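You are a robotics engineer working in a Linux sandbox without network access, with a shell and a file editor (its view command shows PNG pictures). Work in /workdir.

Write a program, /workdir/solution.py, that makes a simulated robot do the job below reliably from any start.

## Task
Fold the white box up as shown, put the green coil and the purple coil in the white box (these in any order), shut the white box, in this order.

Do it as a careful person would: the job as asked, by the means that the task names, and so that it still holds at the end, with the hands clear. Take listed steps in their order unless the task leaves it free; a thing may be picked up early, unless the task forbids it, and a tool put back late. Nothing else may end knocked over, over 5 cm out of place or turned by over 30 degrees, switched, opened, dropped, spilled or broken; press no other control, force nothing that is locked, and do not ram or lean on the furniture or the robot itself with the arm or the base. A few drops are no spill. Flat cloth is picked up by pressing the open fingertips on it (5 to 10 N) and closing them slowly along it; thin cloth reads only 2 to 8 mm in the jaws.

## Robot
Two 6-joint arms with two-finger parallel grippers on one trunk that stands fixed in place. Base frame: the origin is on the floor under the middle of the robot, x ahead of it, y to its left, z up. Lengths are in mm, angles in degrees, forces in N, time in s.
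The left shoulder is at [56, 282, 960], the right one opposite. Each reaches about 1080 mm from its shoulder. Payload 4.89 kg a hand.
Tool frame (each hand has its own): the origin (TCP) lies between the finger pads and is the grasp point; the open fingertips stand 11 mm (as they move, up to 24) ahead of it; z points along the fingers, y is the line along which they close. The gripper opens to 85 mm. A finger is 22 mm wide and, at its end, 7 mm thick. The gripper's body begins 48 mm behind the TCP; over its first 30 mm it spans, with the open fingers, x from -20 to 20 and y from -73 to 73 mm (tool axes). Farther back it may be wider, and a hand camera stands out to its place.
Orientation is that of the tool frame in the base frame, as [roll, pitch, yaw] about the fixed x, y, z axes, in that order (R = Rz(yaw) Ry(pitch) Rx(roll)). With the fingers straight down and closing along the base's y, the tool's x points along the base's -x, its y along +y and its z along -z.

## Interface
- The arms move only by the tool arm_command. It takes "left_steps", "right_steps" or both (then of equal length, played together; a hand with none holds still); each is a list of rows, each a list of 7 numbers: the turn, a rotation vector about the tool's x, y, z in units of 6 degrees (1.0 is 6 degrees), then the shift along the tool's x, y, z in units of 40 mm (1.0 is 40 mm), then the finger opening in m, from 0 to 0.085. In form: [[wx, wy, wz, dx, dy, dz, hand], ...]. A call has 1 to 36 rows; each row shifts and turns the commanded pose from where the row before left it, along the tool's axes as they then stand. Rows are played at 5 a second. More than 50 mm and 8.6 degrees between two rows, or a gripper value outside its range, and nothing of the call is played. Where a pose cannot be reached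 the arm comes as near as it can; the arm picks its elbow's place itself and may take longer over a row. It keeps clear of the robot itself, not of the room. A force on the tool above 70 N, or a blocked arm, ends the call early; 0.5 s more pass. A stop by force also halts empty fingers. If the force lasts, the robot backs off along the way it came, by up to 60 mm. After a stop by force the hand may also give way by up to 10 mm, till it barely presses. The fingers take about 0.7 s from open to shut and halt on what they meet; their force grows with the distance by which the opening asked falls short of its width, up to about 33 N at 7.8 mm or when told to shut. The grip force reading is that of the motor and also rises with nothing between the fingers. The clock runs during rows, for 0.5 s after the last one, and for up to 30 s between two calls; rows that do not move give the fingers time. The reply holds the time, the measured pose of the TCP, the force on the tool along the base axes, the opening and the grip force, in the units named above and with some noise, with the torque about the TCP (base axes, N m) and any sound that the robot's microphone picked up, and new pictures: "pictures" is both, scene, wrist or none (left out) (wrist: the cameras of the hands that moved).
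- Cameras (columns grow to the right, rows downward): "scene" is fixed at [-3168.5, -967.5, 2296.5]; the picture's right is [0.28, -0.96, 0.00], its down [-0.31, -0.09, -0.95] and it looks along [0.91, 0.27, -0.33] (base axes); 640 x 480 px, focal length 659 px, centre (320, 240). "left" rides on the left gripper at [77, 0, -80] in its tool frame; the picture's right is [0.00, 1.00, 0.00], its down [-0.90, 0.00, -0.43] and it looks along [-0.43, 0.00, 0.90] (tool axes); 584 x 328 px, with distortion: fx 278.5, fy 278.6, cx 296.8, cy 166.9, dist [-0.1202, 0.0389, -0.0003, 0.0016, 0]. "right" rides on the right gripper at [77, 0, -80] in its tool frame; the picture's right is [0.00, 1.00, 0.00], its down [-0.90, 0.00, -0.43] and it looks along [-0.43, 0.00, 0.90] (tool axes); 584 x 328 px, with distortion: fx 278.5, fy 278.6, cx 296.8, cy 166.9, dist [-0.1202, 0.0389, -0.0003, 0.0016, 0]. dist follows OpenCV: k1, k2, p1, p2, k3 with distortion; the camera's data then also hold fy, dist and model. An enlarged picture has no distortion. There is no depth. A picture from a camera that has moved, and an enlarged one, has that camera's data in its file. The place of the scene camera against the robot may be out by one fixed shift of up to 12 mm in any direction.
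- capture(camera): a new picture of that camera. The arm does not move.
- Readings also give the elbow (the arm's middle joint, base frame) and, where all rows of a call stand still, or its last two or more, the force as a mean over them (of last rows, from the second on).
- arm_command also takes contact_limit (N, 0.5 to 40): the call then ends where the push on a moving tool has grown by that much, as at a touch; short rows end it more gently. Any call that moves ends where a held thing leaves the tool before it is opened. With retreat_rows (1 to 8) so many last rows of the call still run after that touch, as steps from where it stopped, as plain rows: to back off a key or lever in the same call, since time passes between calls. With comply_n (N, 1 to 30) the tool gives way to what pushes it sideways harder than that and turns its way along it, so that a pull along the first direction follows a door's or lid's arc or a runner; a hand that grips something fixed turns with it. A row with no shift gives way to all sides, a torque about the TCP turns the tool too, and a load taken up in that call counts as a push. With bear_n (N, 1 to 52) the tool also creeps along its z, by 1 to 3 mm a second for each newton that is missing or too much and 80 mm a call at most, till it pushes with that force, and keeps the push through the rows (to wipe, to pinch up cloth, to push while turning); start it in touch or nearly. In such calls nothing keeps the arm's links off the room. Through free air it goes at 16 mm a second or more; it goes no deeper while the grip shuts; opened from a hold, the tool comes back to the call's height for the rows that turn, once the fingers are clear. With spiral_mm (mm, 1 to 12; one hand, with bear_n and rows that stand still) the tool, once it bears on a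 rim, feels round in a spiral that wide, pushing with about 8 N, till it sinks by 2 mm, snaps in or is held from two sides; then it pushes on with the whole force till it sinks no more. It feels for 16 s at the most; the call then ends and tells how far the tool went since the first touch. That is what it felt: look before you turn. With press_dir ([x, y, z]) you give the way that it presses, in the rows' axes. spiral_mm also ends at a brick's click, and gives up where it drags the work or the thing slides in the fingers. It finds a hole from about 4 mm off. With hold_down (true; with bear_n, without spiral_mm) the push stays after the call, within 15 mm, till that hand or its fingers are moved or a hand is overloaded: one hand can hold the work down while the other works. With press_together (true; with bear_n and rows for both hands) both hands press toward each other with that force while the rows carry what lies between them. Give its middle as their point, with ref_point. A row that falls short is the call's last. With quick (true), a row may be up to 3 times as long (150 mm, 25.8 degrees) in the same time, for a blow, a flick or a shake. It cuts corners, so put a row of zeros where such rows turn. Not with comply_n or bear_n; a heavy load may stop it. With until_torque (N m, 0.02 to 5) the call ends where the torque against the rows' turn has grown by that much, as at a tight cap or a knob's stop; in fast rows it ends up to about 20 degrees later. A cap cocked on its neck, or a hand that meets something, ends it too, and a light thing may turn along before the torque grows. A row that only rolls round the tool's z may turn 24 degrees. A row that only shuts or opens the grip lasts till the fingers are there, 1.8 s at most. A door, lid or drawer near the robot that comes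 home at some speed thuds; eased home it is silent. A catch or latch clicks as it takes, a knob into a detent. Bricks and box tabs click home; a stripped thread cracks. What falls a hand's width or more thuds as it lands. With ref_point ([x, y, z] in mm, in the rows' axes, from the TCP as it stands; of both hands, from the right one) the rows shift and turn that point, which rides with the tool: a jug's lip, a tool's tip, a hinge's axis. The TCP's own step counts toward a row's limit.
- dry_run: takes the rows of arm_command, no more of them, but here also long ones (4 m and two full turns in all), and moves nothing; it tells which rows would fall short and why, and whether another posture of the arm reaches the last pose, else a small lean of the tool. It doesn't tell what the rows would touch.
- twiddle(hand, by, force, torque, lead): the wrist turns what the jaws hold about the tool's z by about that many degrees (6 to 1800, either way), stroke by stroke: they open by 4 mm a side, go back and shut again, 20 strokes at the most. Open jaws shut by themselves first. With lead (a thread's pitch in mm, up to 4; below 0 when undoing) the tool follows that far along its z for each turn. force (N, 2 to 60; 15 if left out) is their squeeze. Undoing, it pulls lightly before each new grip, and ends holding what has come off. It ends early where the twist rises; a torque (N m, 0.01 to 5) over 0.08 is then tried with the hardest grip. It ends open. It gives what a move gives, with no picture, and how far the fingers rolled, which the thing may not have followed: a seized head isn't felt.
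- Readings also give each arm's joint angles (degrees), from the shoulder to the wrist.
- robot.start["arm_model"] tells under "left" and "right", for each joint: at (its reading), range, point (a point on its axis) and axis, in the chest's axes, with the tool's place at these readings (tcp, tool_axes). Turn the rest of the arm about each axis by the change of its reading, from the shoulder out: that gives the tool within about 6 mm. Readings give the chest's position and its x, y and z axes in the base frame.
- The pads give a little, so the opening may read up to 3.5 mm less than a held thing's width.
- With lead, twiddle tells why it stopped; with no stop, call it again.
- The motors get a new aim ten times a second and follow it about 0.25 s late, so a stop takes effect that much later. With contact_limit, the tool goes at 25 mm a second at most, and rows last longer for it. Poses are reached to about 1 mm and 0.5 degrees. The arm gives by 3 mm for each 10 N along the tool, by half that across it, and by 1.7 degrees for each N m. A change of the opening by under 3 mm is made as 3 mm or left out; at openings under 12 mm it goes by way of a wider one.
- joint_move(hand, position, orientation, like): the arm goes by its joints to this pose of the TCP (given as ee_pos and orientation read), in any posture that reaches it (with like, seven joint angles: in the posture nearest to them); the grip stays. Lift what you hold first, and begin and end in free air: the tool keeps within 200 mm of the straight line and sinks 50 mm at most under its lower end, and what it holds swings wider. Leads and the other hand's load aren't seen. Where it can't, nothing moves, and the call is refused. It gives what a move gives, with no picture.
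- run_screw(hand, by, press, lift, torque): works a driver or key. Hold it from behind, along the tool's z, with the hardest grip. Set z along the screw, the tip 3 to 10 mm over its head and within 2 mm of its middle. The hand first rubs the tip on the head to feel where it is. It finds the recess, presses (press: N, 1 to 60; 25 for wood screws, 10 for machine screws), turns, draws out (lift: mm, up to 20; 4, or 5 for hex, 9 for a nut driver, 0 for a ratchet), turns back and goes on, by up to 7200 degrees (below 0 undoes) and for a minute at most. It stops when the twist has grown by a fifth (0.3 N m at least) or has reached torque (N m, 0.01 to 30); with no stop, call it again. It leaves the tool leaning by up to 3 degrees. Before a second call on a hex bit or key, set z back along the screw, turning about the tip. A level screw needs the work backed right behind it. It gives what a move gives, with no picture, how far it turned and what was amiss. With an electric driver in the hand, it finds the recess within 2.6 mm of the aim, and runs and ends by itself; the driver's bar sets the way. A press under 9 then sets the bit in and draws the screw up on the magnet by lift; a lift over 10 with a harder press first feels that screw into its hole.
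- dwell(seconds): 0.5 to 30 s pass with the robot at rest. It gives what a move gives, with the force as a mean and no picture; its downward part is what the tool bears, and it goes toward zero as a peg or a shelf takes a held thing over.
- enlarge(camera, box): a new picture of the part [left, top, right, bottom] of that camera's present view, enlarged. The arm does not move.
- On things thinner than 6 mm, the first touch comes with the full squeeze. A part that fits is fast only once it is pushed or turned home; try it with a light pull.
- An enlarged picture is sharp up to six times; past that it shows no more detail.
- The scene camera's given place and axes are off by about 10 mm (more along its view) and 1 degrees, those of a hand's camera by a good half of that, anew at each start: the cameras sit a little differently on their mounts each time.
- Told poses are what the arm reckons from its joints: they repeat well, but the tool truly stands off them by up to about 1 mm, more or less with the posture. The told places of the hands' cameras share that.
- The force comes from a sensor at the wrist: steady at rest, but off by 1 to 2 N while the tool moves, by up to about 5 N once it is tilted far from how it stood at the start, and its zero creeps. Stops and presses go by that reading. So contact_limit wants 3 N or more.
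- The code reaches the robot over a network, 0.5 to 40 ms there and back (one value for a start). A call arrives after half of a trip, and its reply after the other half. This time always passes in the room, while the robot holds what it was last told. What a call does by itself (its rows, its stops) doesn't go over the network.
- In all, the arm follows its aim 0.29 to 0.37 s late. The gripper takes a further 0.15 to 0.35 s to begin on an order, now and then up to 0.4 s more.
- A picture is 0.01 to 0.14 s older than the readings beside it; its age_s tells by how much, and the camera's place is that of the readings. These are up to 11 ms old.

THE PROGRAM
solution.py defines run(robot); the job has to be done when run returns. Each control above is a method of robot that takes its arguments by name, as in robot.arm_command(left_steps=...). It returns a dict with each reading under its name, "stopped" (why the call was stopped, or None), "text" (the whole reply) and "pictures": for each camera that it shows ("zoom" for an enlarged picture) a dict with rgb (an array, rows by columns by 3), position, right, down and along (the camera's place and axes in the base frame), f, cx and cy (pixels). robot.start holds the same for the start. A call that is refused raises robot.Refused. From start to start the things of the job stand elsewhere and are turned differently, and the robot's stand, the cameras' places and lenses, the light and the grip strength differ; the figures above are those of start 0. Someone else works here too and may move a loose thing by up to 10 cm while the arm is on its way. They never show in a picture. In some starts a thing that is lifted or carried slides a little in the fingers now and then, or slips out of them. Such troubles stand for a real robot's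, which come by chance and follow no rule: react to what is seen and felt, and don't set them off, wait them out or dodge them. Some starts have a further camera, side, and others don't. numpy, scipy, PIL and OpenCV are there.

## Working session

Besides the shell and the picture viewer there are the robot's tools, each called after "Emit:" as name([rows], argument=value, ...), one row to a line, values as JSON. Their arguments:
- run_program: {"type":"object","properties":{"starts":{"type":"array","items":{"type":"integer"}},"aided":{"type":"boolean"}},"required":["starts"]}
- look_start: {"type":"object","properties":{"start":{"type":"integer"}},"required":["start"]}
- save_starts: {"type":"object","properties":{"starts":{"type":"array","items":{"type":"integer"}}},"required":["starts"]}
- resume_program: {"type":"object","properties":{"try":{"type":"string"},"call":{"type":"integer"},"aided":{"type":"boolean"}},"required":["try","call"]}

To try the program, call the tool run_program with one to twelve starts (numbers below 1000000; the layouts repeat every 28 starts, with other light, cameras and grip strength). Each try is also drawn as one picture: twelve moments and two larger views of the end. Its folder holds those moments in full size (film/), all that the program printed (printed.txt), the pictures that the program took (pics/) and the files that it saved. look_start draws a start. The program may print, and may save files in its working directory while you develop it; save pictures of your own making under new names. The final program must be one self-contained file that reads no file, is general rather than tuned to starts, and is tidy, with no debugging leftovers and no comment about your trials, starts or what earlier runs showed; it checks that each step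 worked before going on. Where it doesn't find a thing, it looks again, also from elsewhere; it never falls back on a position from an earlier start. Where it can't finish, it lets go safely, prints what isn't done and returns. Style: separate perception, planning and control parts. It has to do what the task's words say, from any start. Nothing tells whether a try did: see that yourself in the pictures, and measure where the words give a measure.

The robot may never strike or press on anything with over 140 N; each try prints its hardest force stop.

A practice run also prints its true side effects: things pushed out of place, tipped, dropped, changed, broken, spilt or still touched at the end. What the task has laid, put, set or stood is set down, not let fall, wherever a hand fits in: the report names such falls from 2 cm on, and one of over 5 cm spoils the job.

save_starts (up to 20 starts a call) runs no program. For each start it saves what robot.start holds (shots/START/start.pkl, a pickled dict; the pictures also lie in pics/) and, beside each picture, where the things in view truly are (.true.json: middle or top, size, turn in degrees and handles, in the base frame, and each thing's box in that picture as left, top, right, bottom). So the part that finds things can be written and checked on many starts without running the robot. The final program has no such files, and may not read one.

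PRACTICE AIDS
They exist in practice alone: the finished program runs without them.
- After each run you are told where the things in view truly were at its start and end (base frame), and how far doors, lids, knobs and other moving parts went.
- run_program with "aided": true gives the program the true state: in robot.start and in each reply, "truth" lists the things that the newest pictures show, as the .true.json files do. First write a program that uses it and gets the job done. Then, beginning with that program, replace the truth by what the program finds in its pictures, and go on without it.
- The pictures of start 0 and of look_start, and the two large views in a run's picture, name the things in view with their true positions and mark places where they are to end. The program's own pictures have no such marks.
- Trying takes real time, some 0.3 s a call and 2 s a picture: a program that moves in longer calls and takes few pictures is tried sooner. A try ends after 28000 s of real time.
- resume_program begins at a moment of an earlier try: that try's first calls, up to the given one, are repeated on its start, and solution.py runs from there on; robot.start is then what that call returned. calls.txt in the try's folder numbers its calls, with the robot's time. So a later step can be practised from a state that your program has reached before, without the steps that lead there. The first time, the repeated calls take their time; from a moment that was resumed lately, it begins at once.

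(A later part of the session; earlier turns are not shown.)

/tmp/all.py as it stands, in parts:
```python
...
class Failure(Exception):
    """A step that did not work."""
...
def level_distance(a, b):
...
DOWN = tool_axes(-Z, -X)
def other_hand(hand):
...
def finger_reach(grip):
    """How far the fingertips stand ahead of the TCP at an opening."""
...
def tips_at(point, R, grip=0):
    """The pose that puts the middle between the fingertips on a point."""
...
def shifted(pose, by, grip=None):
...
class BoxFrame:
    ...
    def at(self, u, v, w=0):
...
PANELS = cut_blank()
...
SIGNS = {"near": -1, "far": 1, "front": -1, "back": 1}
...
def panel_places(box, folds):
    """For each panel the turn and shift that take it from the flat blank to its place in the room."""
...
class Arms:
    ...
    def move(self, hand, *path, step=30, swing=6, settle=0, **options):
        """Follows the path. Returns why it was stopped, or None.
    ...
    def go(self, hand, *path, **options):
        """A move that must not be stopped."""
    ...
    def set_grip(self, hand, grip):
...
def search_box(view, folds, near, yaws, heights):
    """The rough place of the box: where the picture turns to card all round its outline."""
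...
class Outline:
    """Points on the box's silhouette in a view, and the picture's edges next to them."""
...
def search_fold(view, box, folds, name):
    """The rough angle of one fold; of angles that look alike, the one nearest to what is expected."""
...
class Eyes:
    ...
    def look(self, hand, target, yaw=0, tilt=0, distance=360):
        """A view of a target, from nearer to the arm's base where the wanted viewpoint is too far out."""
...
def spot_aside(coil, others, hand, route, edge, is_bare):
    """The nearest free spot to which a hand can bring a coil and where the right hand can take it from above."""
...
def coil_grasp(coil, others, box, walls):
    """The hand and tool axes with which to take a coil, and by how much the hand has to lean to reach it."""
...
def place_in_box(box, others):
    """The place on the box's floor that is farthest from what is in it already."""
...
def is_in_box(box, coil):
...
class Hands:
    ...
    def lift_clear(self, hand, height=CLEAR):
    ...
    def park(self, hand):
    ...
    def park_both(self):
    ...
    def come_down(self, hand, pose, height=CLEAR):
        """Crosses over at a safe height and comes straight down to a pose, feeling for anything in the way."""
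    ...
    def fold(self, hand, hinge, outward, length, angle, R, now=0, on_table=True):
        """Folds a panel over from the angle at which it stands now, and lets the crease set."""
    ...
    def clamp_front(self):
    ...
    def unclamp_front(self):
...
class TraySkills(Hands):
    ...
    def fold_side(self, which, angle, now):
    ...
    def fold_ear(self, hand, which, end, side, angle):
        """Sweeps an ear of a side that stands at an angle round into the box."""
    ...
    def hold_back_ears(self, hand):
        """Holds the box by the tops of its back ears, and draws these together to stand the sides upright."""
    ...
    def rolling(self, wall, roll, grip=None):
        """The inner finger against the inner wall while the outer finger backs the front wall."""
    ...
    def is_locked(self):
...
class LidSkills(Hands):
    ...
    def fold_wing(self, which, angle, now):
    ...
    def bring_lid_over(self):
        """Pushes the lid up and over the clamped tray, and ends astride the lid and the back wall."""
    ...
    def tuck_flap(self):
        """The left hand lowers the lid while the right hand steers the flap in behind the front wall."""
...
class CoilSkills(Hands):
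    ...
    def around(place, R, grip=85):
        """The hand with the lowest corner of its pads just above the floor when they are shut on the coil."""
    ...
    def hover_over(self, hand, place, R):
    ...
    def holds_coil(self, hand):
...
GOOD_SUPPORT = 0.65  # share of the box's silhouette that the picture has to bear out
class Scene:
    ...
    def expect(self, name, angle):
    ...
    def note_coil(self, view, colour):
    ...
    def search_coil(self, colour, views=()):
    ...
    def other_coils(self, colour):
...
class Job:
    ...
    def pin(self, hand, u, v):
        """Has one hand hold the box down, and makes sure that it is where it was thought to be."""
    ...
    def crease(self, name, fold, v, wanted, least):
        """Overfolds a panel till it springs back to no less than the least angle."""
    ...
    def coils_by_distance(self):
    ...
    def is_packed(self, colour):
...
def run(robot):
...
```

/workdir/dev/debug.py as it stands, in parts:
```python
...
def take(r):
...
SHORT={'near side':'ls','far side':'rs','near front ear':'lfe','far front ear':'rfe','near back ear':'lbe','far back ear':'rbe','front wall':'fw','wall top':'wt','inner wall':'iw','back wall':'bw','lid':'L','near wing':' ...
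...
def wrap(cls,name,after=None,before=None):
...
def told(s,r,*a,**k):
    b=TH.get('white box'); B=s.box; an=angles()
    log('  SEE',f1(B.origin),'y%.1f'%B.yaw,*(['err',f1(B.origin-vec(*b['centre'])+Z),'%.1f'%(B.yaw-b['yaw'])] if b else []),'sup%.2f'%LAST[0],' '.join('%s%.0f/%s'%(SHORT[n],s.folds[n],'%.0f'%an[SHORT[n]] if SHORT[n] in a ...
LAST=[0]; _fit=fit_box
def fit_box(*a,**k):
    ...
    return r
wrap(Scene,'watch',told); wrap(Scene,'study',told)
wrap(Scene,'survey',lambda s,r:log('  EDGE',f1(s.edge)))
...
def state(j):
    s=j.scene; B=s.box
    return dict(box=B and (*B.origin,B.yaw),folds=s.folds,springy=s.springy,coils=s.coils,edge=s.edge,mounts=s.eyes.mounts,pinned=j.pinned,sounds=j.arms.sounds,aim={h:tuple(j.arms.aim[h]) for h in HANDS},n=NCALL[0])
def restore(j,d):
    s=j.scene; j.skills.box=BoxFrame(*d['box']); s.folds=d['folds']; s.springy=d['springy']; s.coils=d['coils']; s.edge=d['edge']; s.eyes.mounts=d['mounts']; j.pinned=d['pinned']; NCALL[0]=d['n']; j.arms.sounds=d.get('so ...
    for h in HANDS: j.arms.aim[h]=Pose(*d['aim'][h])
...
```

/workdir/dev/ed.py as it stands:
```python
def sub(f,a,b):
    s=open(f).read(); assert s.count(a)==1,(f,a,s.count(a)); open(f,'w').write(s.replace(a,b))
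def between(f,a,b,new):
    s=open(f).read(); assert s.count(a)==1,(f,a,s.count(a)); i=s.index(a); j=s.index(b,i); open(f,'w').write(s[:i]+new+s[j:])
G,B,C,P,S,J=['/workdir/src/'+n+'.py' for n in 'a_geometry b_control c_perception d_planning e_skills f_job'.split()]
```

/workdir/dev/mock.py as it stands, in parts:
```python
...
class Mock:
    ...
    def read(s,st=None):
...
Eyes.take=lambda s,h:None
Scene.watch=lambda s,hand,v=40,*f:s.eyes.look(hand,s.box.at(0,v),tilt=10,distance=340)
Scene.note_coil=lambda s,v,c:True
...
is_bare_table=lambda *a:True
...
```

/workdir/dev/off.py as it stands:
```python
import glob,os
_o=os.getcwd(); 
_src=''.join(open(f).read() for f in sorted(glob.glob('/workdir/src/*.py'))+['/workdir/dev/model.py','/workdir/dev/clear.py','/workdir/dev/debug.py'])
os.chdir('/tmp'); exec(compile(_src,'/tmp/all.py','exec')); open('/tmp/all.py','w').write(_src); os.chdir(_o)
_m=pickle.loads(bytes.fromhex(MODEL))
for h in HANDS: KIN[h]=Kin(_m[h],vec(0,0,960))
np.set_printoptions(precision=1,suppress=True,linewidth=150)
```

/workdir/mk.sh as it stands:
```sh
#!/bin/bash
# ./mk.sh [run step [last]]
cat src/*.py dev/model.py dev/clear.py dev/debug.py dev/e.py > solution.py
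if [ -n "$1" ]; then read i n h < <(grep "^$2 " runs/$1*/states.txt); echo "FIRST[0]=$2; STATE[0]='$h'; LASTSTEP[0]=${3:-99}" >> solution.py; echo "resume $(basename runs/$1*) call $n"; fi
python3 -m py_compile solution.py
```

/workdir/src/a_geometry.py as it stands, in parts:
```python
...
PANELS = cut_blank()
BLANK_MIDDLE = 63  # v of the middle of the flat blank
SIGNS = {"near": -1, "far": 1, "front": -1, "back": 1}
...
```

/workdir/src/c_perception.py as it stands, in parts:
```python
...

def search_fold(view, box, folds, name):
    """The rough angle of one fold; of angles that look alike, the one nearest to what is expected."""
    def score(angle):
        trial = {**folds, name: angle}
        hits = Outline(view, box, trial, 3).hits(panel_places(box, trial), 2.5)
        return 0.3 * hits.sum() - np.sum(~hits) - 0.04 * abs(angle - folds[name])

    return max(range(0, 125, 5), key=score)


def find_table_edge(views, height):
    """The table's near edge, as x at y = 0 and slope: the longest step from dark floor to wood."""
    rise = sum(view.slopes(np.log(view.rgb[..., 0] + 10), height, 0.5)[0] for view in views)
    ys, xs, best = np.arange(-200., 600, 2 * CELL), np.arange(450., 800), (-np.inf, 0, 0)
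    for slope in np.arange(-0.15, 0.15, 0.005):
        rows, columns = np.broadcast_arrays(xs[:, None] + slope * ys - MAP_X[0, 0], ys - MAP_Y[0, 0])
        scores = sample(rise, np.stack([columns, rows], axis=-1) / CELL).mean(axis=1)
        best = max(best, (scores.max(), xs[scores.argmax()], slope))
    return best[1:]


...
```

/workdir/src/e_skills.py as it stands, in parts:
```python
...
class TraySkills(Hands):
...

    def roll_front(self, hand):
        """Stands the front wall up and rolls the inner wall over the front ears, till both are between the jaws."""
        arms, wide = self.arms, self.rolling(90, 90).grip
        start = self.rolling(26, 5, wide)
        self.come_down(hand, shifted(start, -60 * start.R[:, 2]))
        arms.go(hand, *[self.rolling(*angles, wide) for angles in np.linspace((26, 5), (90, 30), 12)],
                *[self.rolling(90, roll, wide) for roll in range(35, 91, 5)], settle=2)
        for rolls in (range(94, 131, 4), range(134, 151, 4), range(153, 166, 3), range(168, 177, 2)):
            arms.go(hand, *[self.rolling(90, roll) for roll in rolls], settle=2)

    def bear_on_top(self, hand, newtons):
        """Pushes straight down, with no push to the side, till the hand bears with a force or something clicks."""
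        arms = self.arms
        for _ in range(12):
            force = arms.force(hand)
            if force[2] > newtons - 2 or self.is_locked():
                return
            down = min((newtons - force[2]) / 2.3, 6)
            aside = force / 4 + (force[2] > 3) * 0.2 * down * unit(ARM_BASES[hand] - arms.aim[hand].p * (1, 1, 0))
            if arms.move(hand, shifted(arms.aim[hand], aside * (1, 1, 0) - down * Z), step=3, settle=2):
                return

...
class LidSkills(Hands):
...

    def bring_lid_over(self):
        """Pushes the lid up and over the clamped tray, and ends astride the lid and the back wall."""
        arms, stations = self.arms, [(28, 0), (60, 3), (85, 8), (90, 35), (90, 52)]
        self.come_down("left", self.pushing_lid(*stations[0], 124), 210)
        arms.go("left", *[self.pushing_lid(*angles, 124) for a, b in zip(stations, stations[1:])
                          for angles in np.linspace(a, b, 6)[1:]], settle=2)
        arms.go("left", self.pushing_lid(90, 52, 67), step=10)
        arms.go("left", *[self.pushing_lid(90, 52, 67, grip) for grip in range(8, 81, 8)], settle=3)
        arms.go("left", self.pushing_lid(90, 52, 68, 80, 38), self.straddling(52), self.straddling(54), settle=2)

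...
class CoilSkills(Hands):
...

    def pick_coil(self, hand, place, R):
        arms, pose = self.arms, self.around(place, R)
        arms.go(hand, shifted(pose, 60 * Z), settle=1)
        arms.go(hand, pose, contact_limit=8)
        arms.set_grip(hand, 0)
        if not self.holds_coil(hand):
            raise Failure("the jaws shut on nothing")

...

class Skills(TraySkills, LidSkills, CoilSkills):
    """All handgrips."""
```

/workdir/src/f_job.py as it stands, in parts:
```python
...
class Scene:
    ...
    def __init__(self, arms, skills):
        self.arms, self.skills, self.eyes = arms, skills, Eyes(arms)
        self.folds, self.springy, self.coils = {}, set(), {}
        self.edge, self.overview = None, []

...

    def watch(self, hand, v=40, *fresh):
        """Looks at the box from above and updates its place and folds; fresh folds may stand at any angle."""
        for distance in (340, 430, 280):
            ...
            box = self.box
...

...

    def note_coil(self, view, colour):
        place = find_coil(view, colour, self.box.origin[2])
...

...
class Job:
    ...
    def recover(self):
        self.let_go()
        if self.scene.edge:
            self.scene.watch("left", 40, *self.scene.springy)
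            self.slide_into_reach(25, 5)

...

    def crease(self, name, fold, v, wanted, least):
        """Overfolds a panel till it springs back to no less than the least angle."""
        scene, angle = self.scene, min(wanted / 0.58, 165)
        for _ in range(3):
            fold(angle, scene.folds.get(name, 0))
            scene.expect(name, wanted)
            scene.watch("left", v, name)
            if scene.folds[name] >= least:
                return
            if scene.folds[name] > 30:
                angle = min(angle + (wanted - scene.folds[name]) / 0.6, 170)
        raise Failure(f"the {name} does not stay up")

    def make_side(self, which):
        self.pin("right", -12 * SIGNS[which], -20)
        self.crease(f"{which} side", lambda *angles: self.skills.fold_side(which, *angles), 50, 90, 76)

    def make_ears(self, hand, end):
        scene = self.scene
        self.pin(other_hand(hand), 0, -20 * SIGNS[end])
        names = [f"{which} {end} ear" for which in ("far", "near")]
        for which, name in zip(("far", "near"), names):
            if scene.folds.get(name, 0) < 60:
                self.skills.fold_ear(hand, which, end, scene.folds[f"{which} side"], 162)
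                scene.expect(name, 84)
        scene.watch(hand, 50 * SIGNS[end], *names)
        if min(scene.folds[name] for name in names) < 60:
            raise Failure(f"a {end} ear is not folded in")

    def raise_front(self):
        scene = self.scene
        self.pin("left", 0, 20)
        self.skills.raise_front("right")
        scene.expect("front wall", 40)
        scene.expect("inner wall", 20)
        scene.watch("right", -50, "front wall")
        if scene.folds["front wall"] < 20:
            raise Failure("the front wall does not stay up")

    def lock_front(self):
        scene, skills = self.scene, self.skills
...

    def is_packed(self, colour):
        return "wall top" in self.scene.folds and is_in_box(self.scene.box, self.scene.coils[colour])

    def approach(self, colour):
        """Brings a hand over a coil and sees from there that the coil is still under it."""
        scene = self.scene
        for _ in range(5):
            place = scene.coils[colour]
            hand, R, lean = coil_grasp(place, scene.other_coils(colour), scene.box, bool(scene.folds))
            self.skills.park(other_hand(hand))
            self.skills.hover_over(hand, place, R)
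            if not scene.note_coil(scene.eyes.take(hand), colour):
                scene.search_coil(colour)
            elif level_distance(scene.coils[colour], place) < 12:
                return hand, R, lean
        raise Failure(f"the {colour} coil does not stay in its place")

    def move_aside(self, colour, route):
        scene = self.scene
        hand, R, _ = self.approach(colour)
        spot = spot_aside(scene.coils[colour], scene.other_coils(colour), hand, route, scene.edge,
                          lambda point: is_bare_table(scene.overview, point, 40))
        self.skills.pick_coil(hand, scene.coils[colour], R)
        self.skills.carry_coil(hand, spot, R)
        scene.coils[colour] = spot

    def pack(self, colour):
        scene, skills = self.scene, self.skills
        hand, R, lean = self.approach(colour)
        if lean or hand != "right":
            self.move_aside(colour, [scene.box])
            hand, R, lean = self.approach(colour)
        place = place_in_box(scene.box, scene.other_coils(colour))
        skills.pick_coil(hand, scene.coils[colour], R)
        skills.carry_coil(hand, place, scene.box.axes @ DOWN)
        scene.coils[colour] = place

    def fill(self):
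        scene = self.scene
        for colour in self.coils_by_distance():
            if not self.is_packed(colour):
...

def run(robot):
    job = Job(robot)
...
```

```bash
cd /workdir && python3 - <<'E'
exec(open('dev/ed.py').read())
sub(J,'self.folds, self.springy, self.coils = {}, set(), {}','self.folds, self.unsure, self.coils = {}, set(), {}')
between(J,'    def watch(self','    def note_coil','''    def expect(self, *names, angle=None):
        """Has the next look measure these folds, which are about to change."""
        self.unsure.update(names)
        self.folds.update({name: self.folds.get(name, 0) if angle is None else angle for name in names})

    def watch(self, hand, v=40, tilt=18):
        """Looks at the box from above and updates its place and the folds that may have changed."""
        loose = [name for name in PANELS if name in self.unsure]
        for distance in (340, 430, 280):
            view = self.eyes.look(hand, self.box.at(0, v), tilt=tilt, distance=distance)
            box = self.box
            for _ in range(3):
                sighting = fit_box([view], box, self.folds, loose)
                if loose:
                    sighting = fit_box([view], sighting.box, search_folds(view, sighting.box, self.folds, loose), loose)
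                if sighting.support > GOOD_SUPPORT:
                    self.skills.box, self.folds, self.unsure = sighting.box, sighting.folds, set()
                    return view
                box = search_box(view, self.folds, box.origin, range(0, 360, 4), [box.origin[2]])
        raise Failure("the box was not found")

''')
between(C,'def search_fold(','def find_table_edge','''def search_folds(view, box, folds, names):
    """The rough angles of some folds; of angles that look alike, those nearest to what is expected."""
    def score(trial):
        hits = Outline(view, box, trial, 3).hits(panel_places(box, trial), 2.5)
        return 0.3 * hits.sum() - np.sum(~hits) - 0.04 * sum(abs(trial[name] - folds[name]) for name in names)

    best = folds
    for name in names:
        best = max(({**best, name: angle} for angle in (folds[name], *range(0, 125, 5))), key=score)
    return best


''')
sub(J,'self.scene.watch("left", 40, *self.scene.springy)','self.scene.watch("left")')
between(J,'    def crease(self','    # Coils','''    def crease(self, name, fold, v, wanted, least):
        """Overfolds a panel till it springs back to no less than the least angle."""
        scene, angle = self.scene, wanted / 0.6
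        tilt = 18 + 10 * name.startswith("near") - 8 * name.startswith("far")
        for _ in range(3):
            now = scene.folds.get(name, 0)
            scene.expect(name, angle=wanted)
            fold(angle, now)
            scene.watch("left", v, tilt)
            if scene.folds[name] >= least:
                return
            if scene.folds[name] > 30:
                angle = min(angle + (wanted - scene.folds[name]) / 0.6, 170)
        raise Failure(f"the {name} does not stay up")

    def make_side(self, which):
        self.pin("right", -12 * SIGNS[which], -20)
        self.crease(f"{which} side", lambda *angles: self.skills.fold_side(which, *angles), 50, 93, 76)

    def make_ears(self, hand, end):
        scene = self.scene
        self.pin(other_hand(hand), 0, -20 * SIGNS[end])
        ears = {which: f"{which} {end} ear" for which in ("far", "near")}
        for which, ear in ears.items():
            if scene.folds.get(ear, 0) < 60:
                scene.expect(ear, angle=84)
                scene.expect(f"{which} side")
                self.skills.fold_ear(hand, which, end, scene.folds[f"{which} side"], 162)
        scene.watch(hand, 50 * SIGNS[end])
        if min(scene.folds[ear] for ear in ears.values()) < 60:
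            raise Failure(f"a {end} ear is not folded in")

    def raise_front(self):
        scene = self.scene
        self.pin("left", 0, 20)
        if scene.folds.get("front wall", 0) < 30:
            scene.expect("front wall", angle=46)
            scene.expect("inner wall", angle=22)
            self.skills.raise_front("right")
            scene.watch("right", -50)
        if scene.folds["front wall"] < 30:
            raise Failure("the front wall does not stay up")

    def lock_front(self):
        scene, skills = self.scene, self.skills
        self.pinned = None
        if not skills.is_locked():
            rolled = scene.folds["inner wall"] > 45
            scene.expect("near side", "far side", "front wall", "wall top", "inner wall")
            skills.park("right")
            skills.hold_back_ears("left")
            if rolled:
                skills.catch_front("right")
            else:
                skills.tip_front_over("right")
            scene.folds.update({"front wall": 52, "wall top": 40, "inner wall": 68})
            skills.roll_front("right")
            skills.lock_front()
            skills.lift_clear("left")
            skills.unclamp_front()
        scene.folds.update(dict.fromkeys(TRAY, 90))
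        scene.unsure.clear()
        skills.park_both()
        scene.watch("left")

    def make_flap(self):
        self.pin("right", 0, 150)
        self.crease("flap", self.skills.fold_flap, 220, 73, 55)

    def make_wing(self, which):
        self.pin("right", 0, 150)
        self.crease(f"{which} wing", lambda *angles: self.skills.fold_wing(which, *angles), 220, 97, 89)

    def raise_lid(self):
        scene, skills = self.scene, self.skills
        self.pinned = None
        skills.park_both()
        scene.watch("left", 60)
        if scene.folds.get("back wall", 0) < 25:
            skills.park("left")
            skills.clamp_front()
            scene.expect("back wall", angle=41)
            skills.raise_lid("left")
            skills.unclamp_front()
            skills.park_both()
            scene.watch("left", 60)
        if scene.folds["back wall"] < 25:
            raise Failure("the lid does not stay up")

''')
sub(G,'BLANK_MIDDLE = 63','''TRAY = [name for name in PANELS if name.endswith(("side", "ear", "front wall", "wall top", "inner wall"))]
BLANK_MIDDLE = 63''')
between(J,'    def is_packed','def run(robot)','''    def is_packed(self, colour):
        return self.skills.is_locked() and is_in_box(self.scene.box, self.scene.coils[colour])

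    def approach(self, colour):
        """Brings the open jaws round a coil, checking on the way that it is still where it was."""
        scene, skills = self.scene, self.skills

        def is_still_there(tolerance):
            before = scene.coils[colour]
            if not scene.note_coil(scene.eyes.take(hand), colour):
                skills.lift_clear(hand)
                scene.search_coil(colour)
                return False
            return level_distance(scene.coils[colour], before) < tolerance

        for _ in range(6):
            hand, R, lean = coil_grasp(scene.coils[colour], scene.other_coils(colour), scene.box, bool(scene.folds))
            skills.park(other_hand(hand))
            skills.hover_over(hand, scene.coils[colour], R)
            if is_still_there(12) and skills.sink_over(hand, scene.coils[colour], R) and is_still_there(7):
                return hand, R, lean
        raise Failure(f"the {colour} coil does not stay in its place")

    def set_aside(self, colour, hand, R, route):
        """Takes the coil between the open jaws to where it is out of the way and within easy reach."""
        scene = self.scene
        spot = spot_aside(scene.coils[colour], scene.other_coils(colour), hand, route, scene.edge,
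                          lambda point: is_bare_table(scene.overview, point, 40))
        self.skills.carry_coil(hand, spot, R)
        scene.coils[colour] = spot

    def move_aside(self, colour, route):
        hand, R, _ = self.approach(colour)
        self.set_aside(colour, hand, R, route)

    def pack(self, colour):
        scene = self.scene
        for _ in range(3):
            hand, R, lean = self.approach(colour)
            if hand == "right" and not lean:
                place = place_in_box(scene.box, scene.other_coils(colour))
                self.skills.carry_coil(hand, place, scene.box.axes @ DOWN)
                scene.coils[colour] = place
                return
            self.set_aside(colour, hand, R, [scene.box])
        raise Failure(f"the {colour} coil stays out of reach")

    def fill(self):
        scene = self.scene
        for colour in self.coils_by_distance():
            if not self.is_packed(colour):
                self.pack(colour)
                self.skills.park("right")
                scene.expect("back wall")
                if not scene.note_coil(scene.watch("left", 20), colour) or not self.is_packed(colour):
                    scene.search_coil(colour)
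                    raise Failure(f"the {colour} coil is not in the box")

    # Shutting

    def shut(self):
        scene, skills = self.scene, self.skills
        wall, lid = scene.folds["back wall"], scene.folds.get("lid", 0)
        skills.park("left")
        skills.clamp_front()
        scene.expect("back wall", "lid", angle=50)
        skills.bring_lid_over(wall, lid)
        skills.unclamp_front()
        skills.tuck_flap()
        skills.park("right")
        scene.expect("back wall", "lid", "flap", angle=90)
        scene.watch("left", 0, -15)
        if abs(scene.folds["back wall"] + scene.folds["lid"] - 180) > 10:
            raise Failure("the lid sprang open")


''')
between(S,'    def roll_front(self','    def bear_on_top','''    def tip_front_over(self, hand):
        """Stands the front wall up and tips the inner wall in over the front ears."""
        wide = self.rolling(90, 90).grip
        start = self.rolling(26, 5, wide)
        self.come_down(hand, shifted(start, -60 * start.R[:, 2]))
        self.arms.go(hand, *[self.rolling(*angles, wide) for angles in np.linspace((26, 5), (90, 30), 12)],
                     *[self.rolling(90, roll, wide) for roll in range(35, 91, 5)], settle=2)
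        self.arms.go(hand, *[self.rolling(90, roll) for roll in range(94, 111, 4)])

    def catch_front(self, hand):
        """Gets the jaws round a front wall that was rolled before and has sprung back."""
        end = self.rolling(90, 110)
        inward = end.R[:, 1] * np.sign(end.R[:, 1] @ self.box.V)
        outer_tip = end.p + end.R[:, 2] * finger_reach(end.grip) - inward * end.grip / 2
        closing = [tips_at(outer_tip + inward * grip / 2, end.R, grip) for grip in np.linspace(85, end.grip, 8)]
        self.come_down(hand, shifted(closing[0], -55 * self.box.V))
        self.arms.go(hand, *closing, step=6, settle=2)

    def roll_front(self, hand):
        """Rolls the inner wall down over the front ears, till it and the front wall are between the jaws."""
        for rolls in (range(114, 131, 4), range(134, 151, 4), range(153, 166, 3), range(168, 177, 2)):
            self.arms.go(hand, *[self.rolling(90, roll) for roll in rolls], settle=2)

''')
sub(S,'''    def bring_lid_over(self):
        """Pushes the lid up and over the clamped tray, and ends astride the lid and the back wall."""
        arms, stations = self.arms, [(28, 0), (60, 3), (85, 8), (90, 35), (90, 52)]
''','''    def bring_lid_over(self, wall, lid):
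        """Pushes the lid up and over the clamped tray, and ends astride the lid and the back wall."""
        arms, wall, lid = self.arms, min(wall, 90) - 12, np.clip(lid, 0, 52)
        stations = [(max(a, wall), max(b, lid)) for a, b in ((0, 0), (60, 3), (85, 8), (90, 35), (90, 52))]
''')
between(S,'    def pick_coil','class Skills','''    def sink_over(self, hand, place, R):
        """Lowers the open jaws round a coil. Returns whether they met nothing."""
        pose = self.around(place, R)
        self.arms.go(hand, shifted(pose, 60 * Z), settle=1)
        return not self.arms.move(hand, pose, contact_limit=8)

    def carry_coil(self, hand, place, R):
        """Grips the coil between the open jaws, brings it to a place and sets it down there by touch."""
        arms, pose = self.arms, self.around(place, R, 0)
        arms.set_grip(hand, 0)
        if not self.holds_coil(hand):
            raise Failure("the jaws shut on nothing")
        height = self.box.origin[2] + self.CARRY - place[2]
        arms.go(hand, shifted(arms.aim[hand], (pose.p[2] + height - arms.aim[hand].p[2]) * Z))
        if self.holds_coil(hand):
            arms.go(hand, shifted(pose, height * Z), settle=1)
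        if self.holds_coil(hand):
            arms.move(hand, shifted(pose, -6 * Z), contact_limit=5, step=5)
        if not self.holds_coil(hand):
            raise Failure("the coil slipped out of the jaws")
        if arms.pose(hand).p[2] > pose.p[2] + 18:
            raise Failure("the coil came down on something")
        arms.set_grip(hand, 70)
        self.lift_clear(hand, 130)


''')
D='dev/debug.py'
sub(D,"for n in SHORT if n in s.springy))","for n in SHORT if n in UNS[0]))")
sub(D,"wrap(Scene,'watch',told)","UNS=[()]; wrap(Scene,'watch',told,lambda s,*a,**k:UNS.__setitem__(0,set(s.unsure)))")
sub(D,"springy=s.springy,","unsure=s.unsure,")
sub(D,"s.springy=d['springy']","s.unsure=d.get('unsure',set())")
sub('dev/mock.py',"Scene.watch=lambda s,hand,v=40,*f:s.eyes.look(hand,s.box.at(0,v),tilt=10,distance=340)","Scene.watch=lambda s,hand,v=40,tilt=18:s.eyes.look(hand,s.box.at(0,v),tilt=tilt,distance=340)")
E
python3 dev/mock.py 2>&1 | awk '!s[$0]++' | grep -v "fold:\|==" | head -30; ./mk.sh; grep -n "3 \* Z\|0.58" src/*.py | head
```

```text
######### 576
   !! gap 279 miss 0 wall 641 raise_lid:955 left [540.0,450.0,1000.0] [695.5,360.2,860.0]
[335]
######### 690
   !! gap 279 miss 0 wall 648 raise_lid:955 left [540.0,450.0,1000.0] [809.5,360.2,860.0]
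[653]
src/e_skills.py:383:        return Pose(place + 3 * Z - lowest - ahead, R, grip)
src/f_job.py:74:            self.coils[colour] = place + 3 * Z * is_in_box(self.box, place)
```

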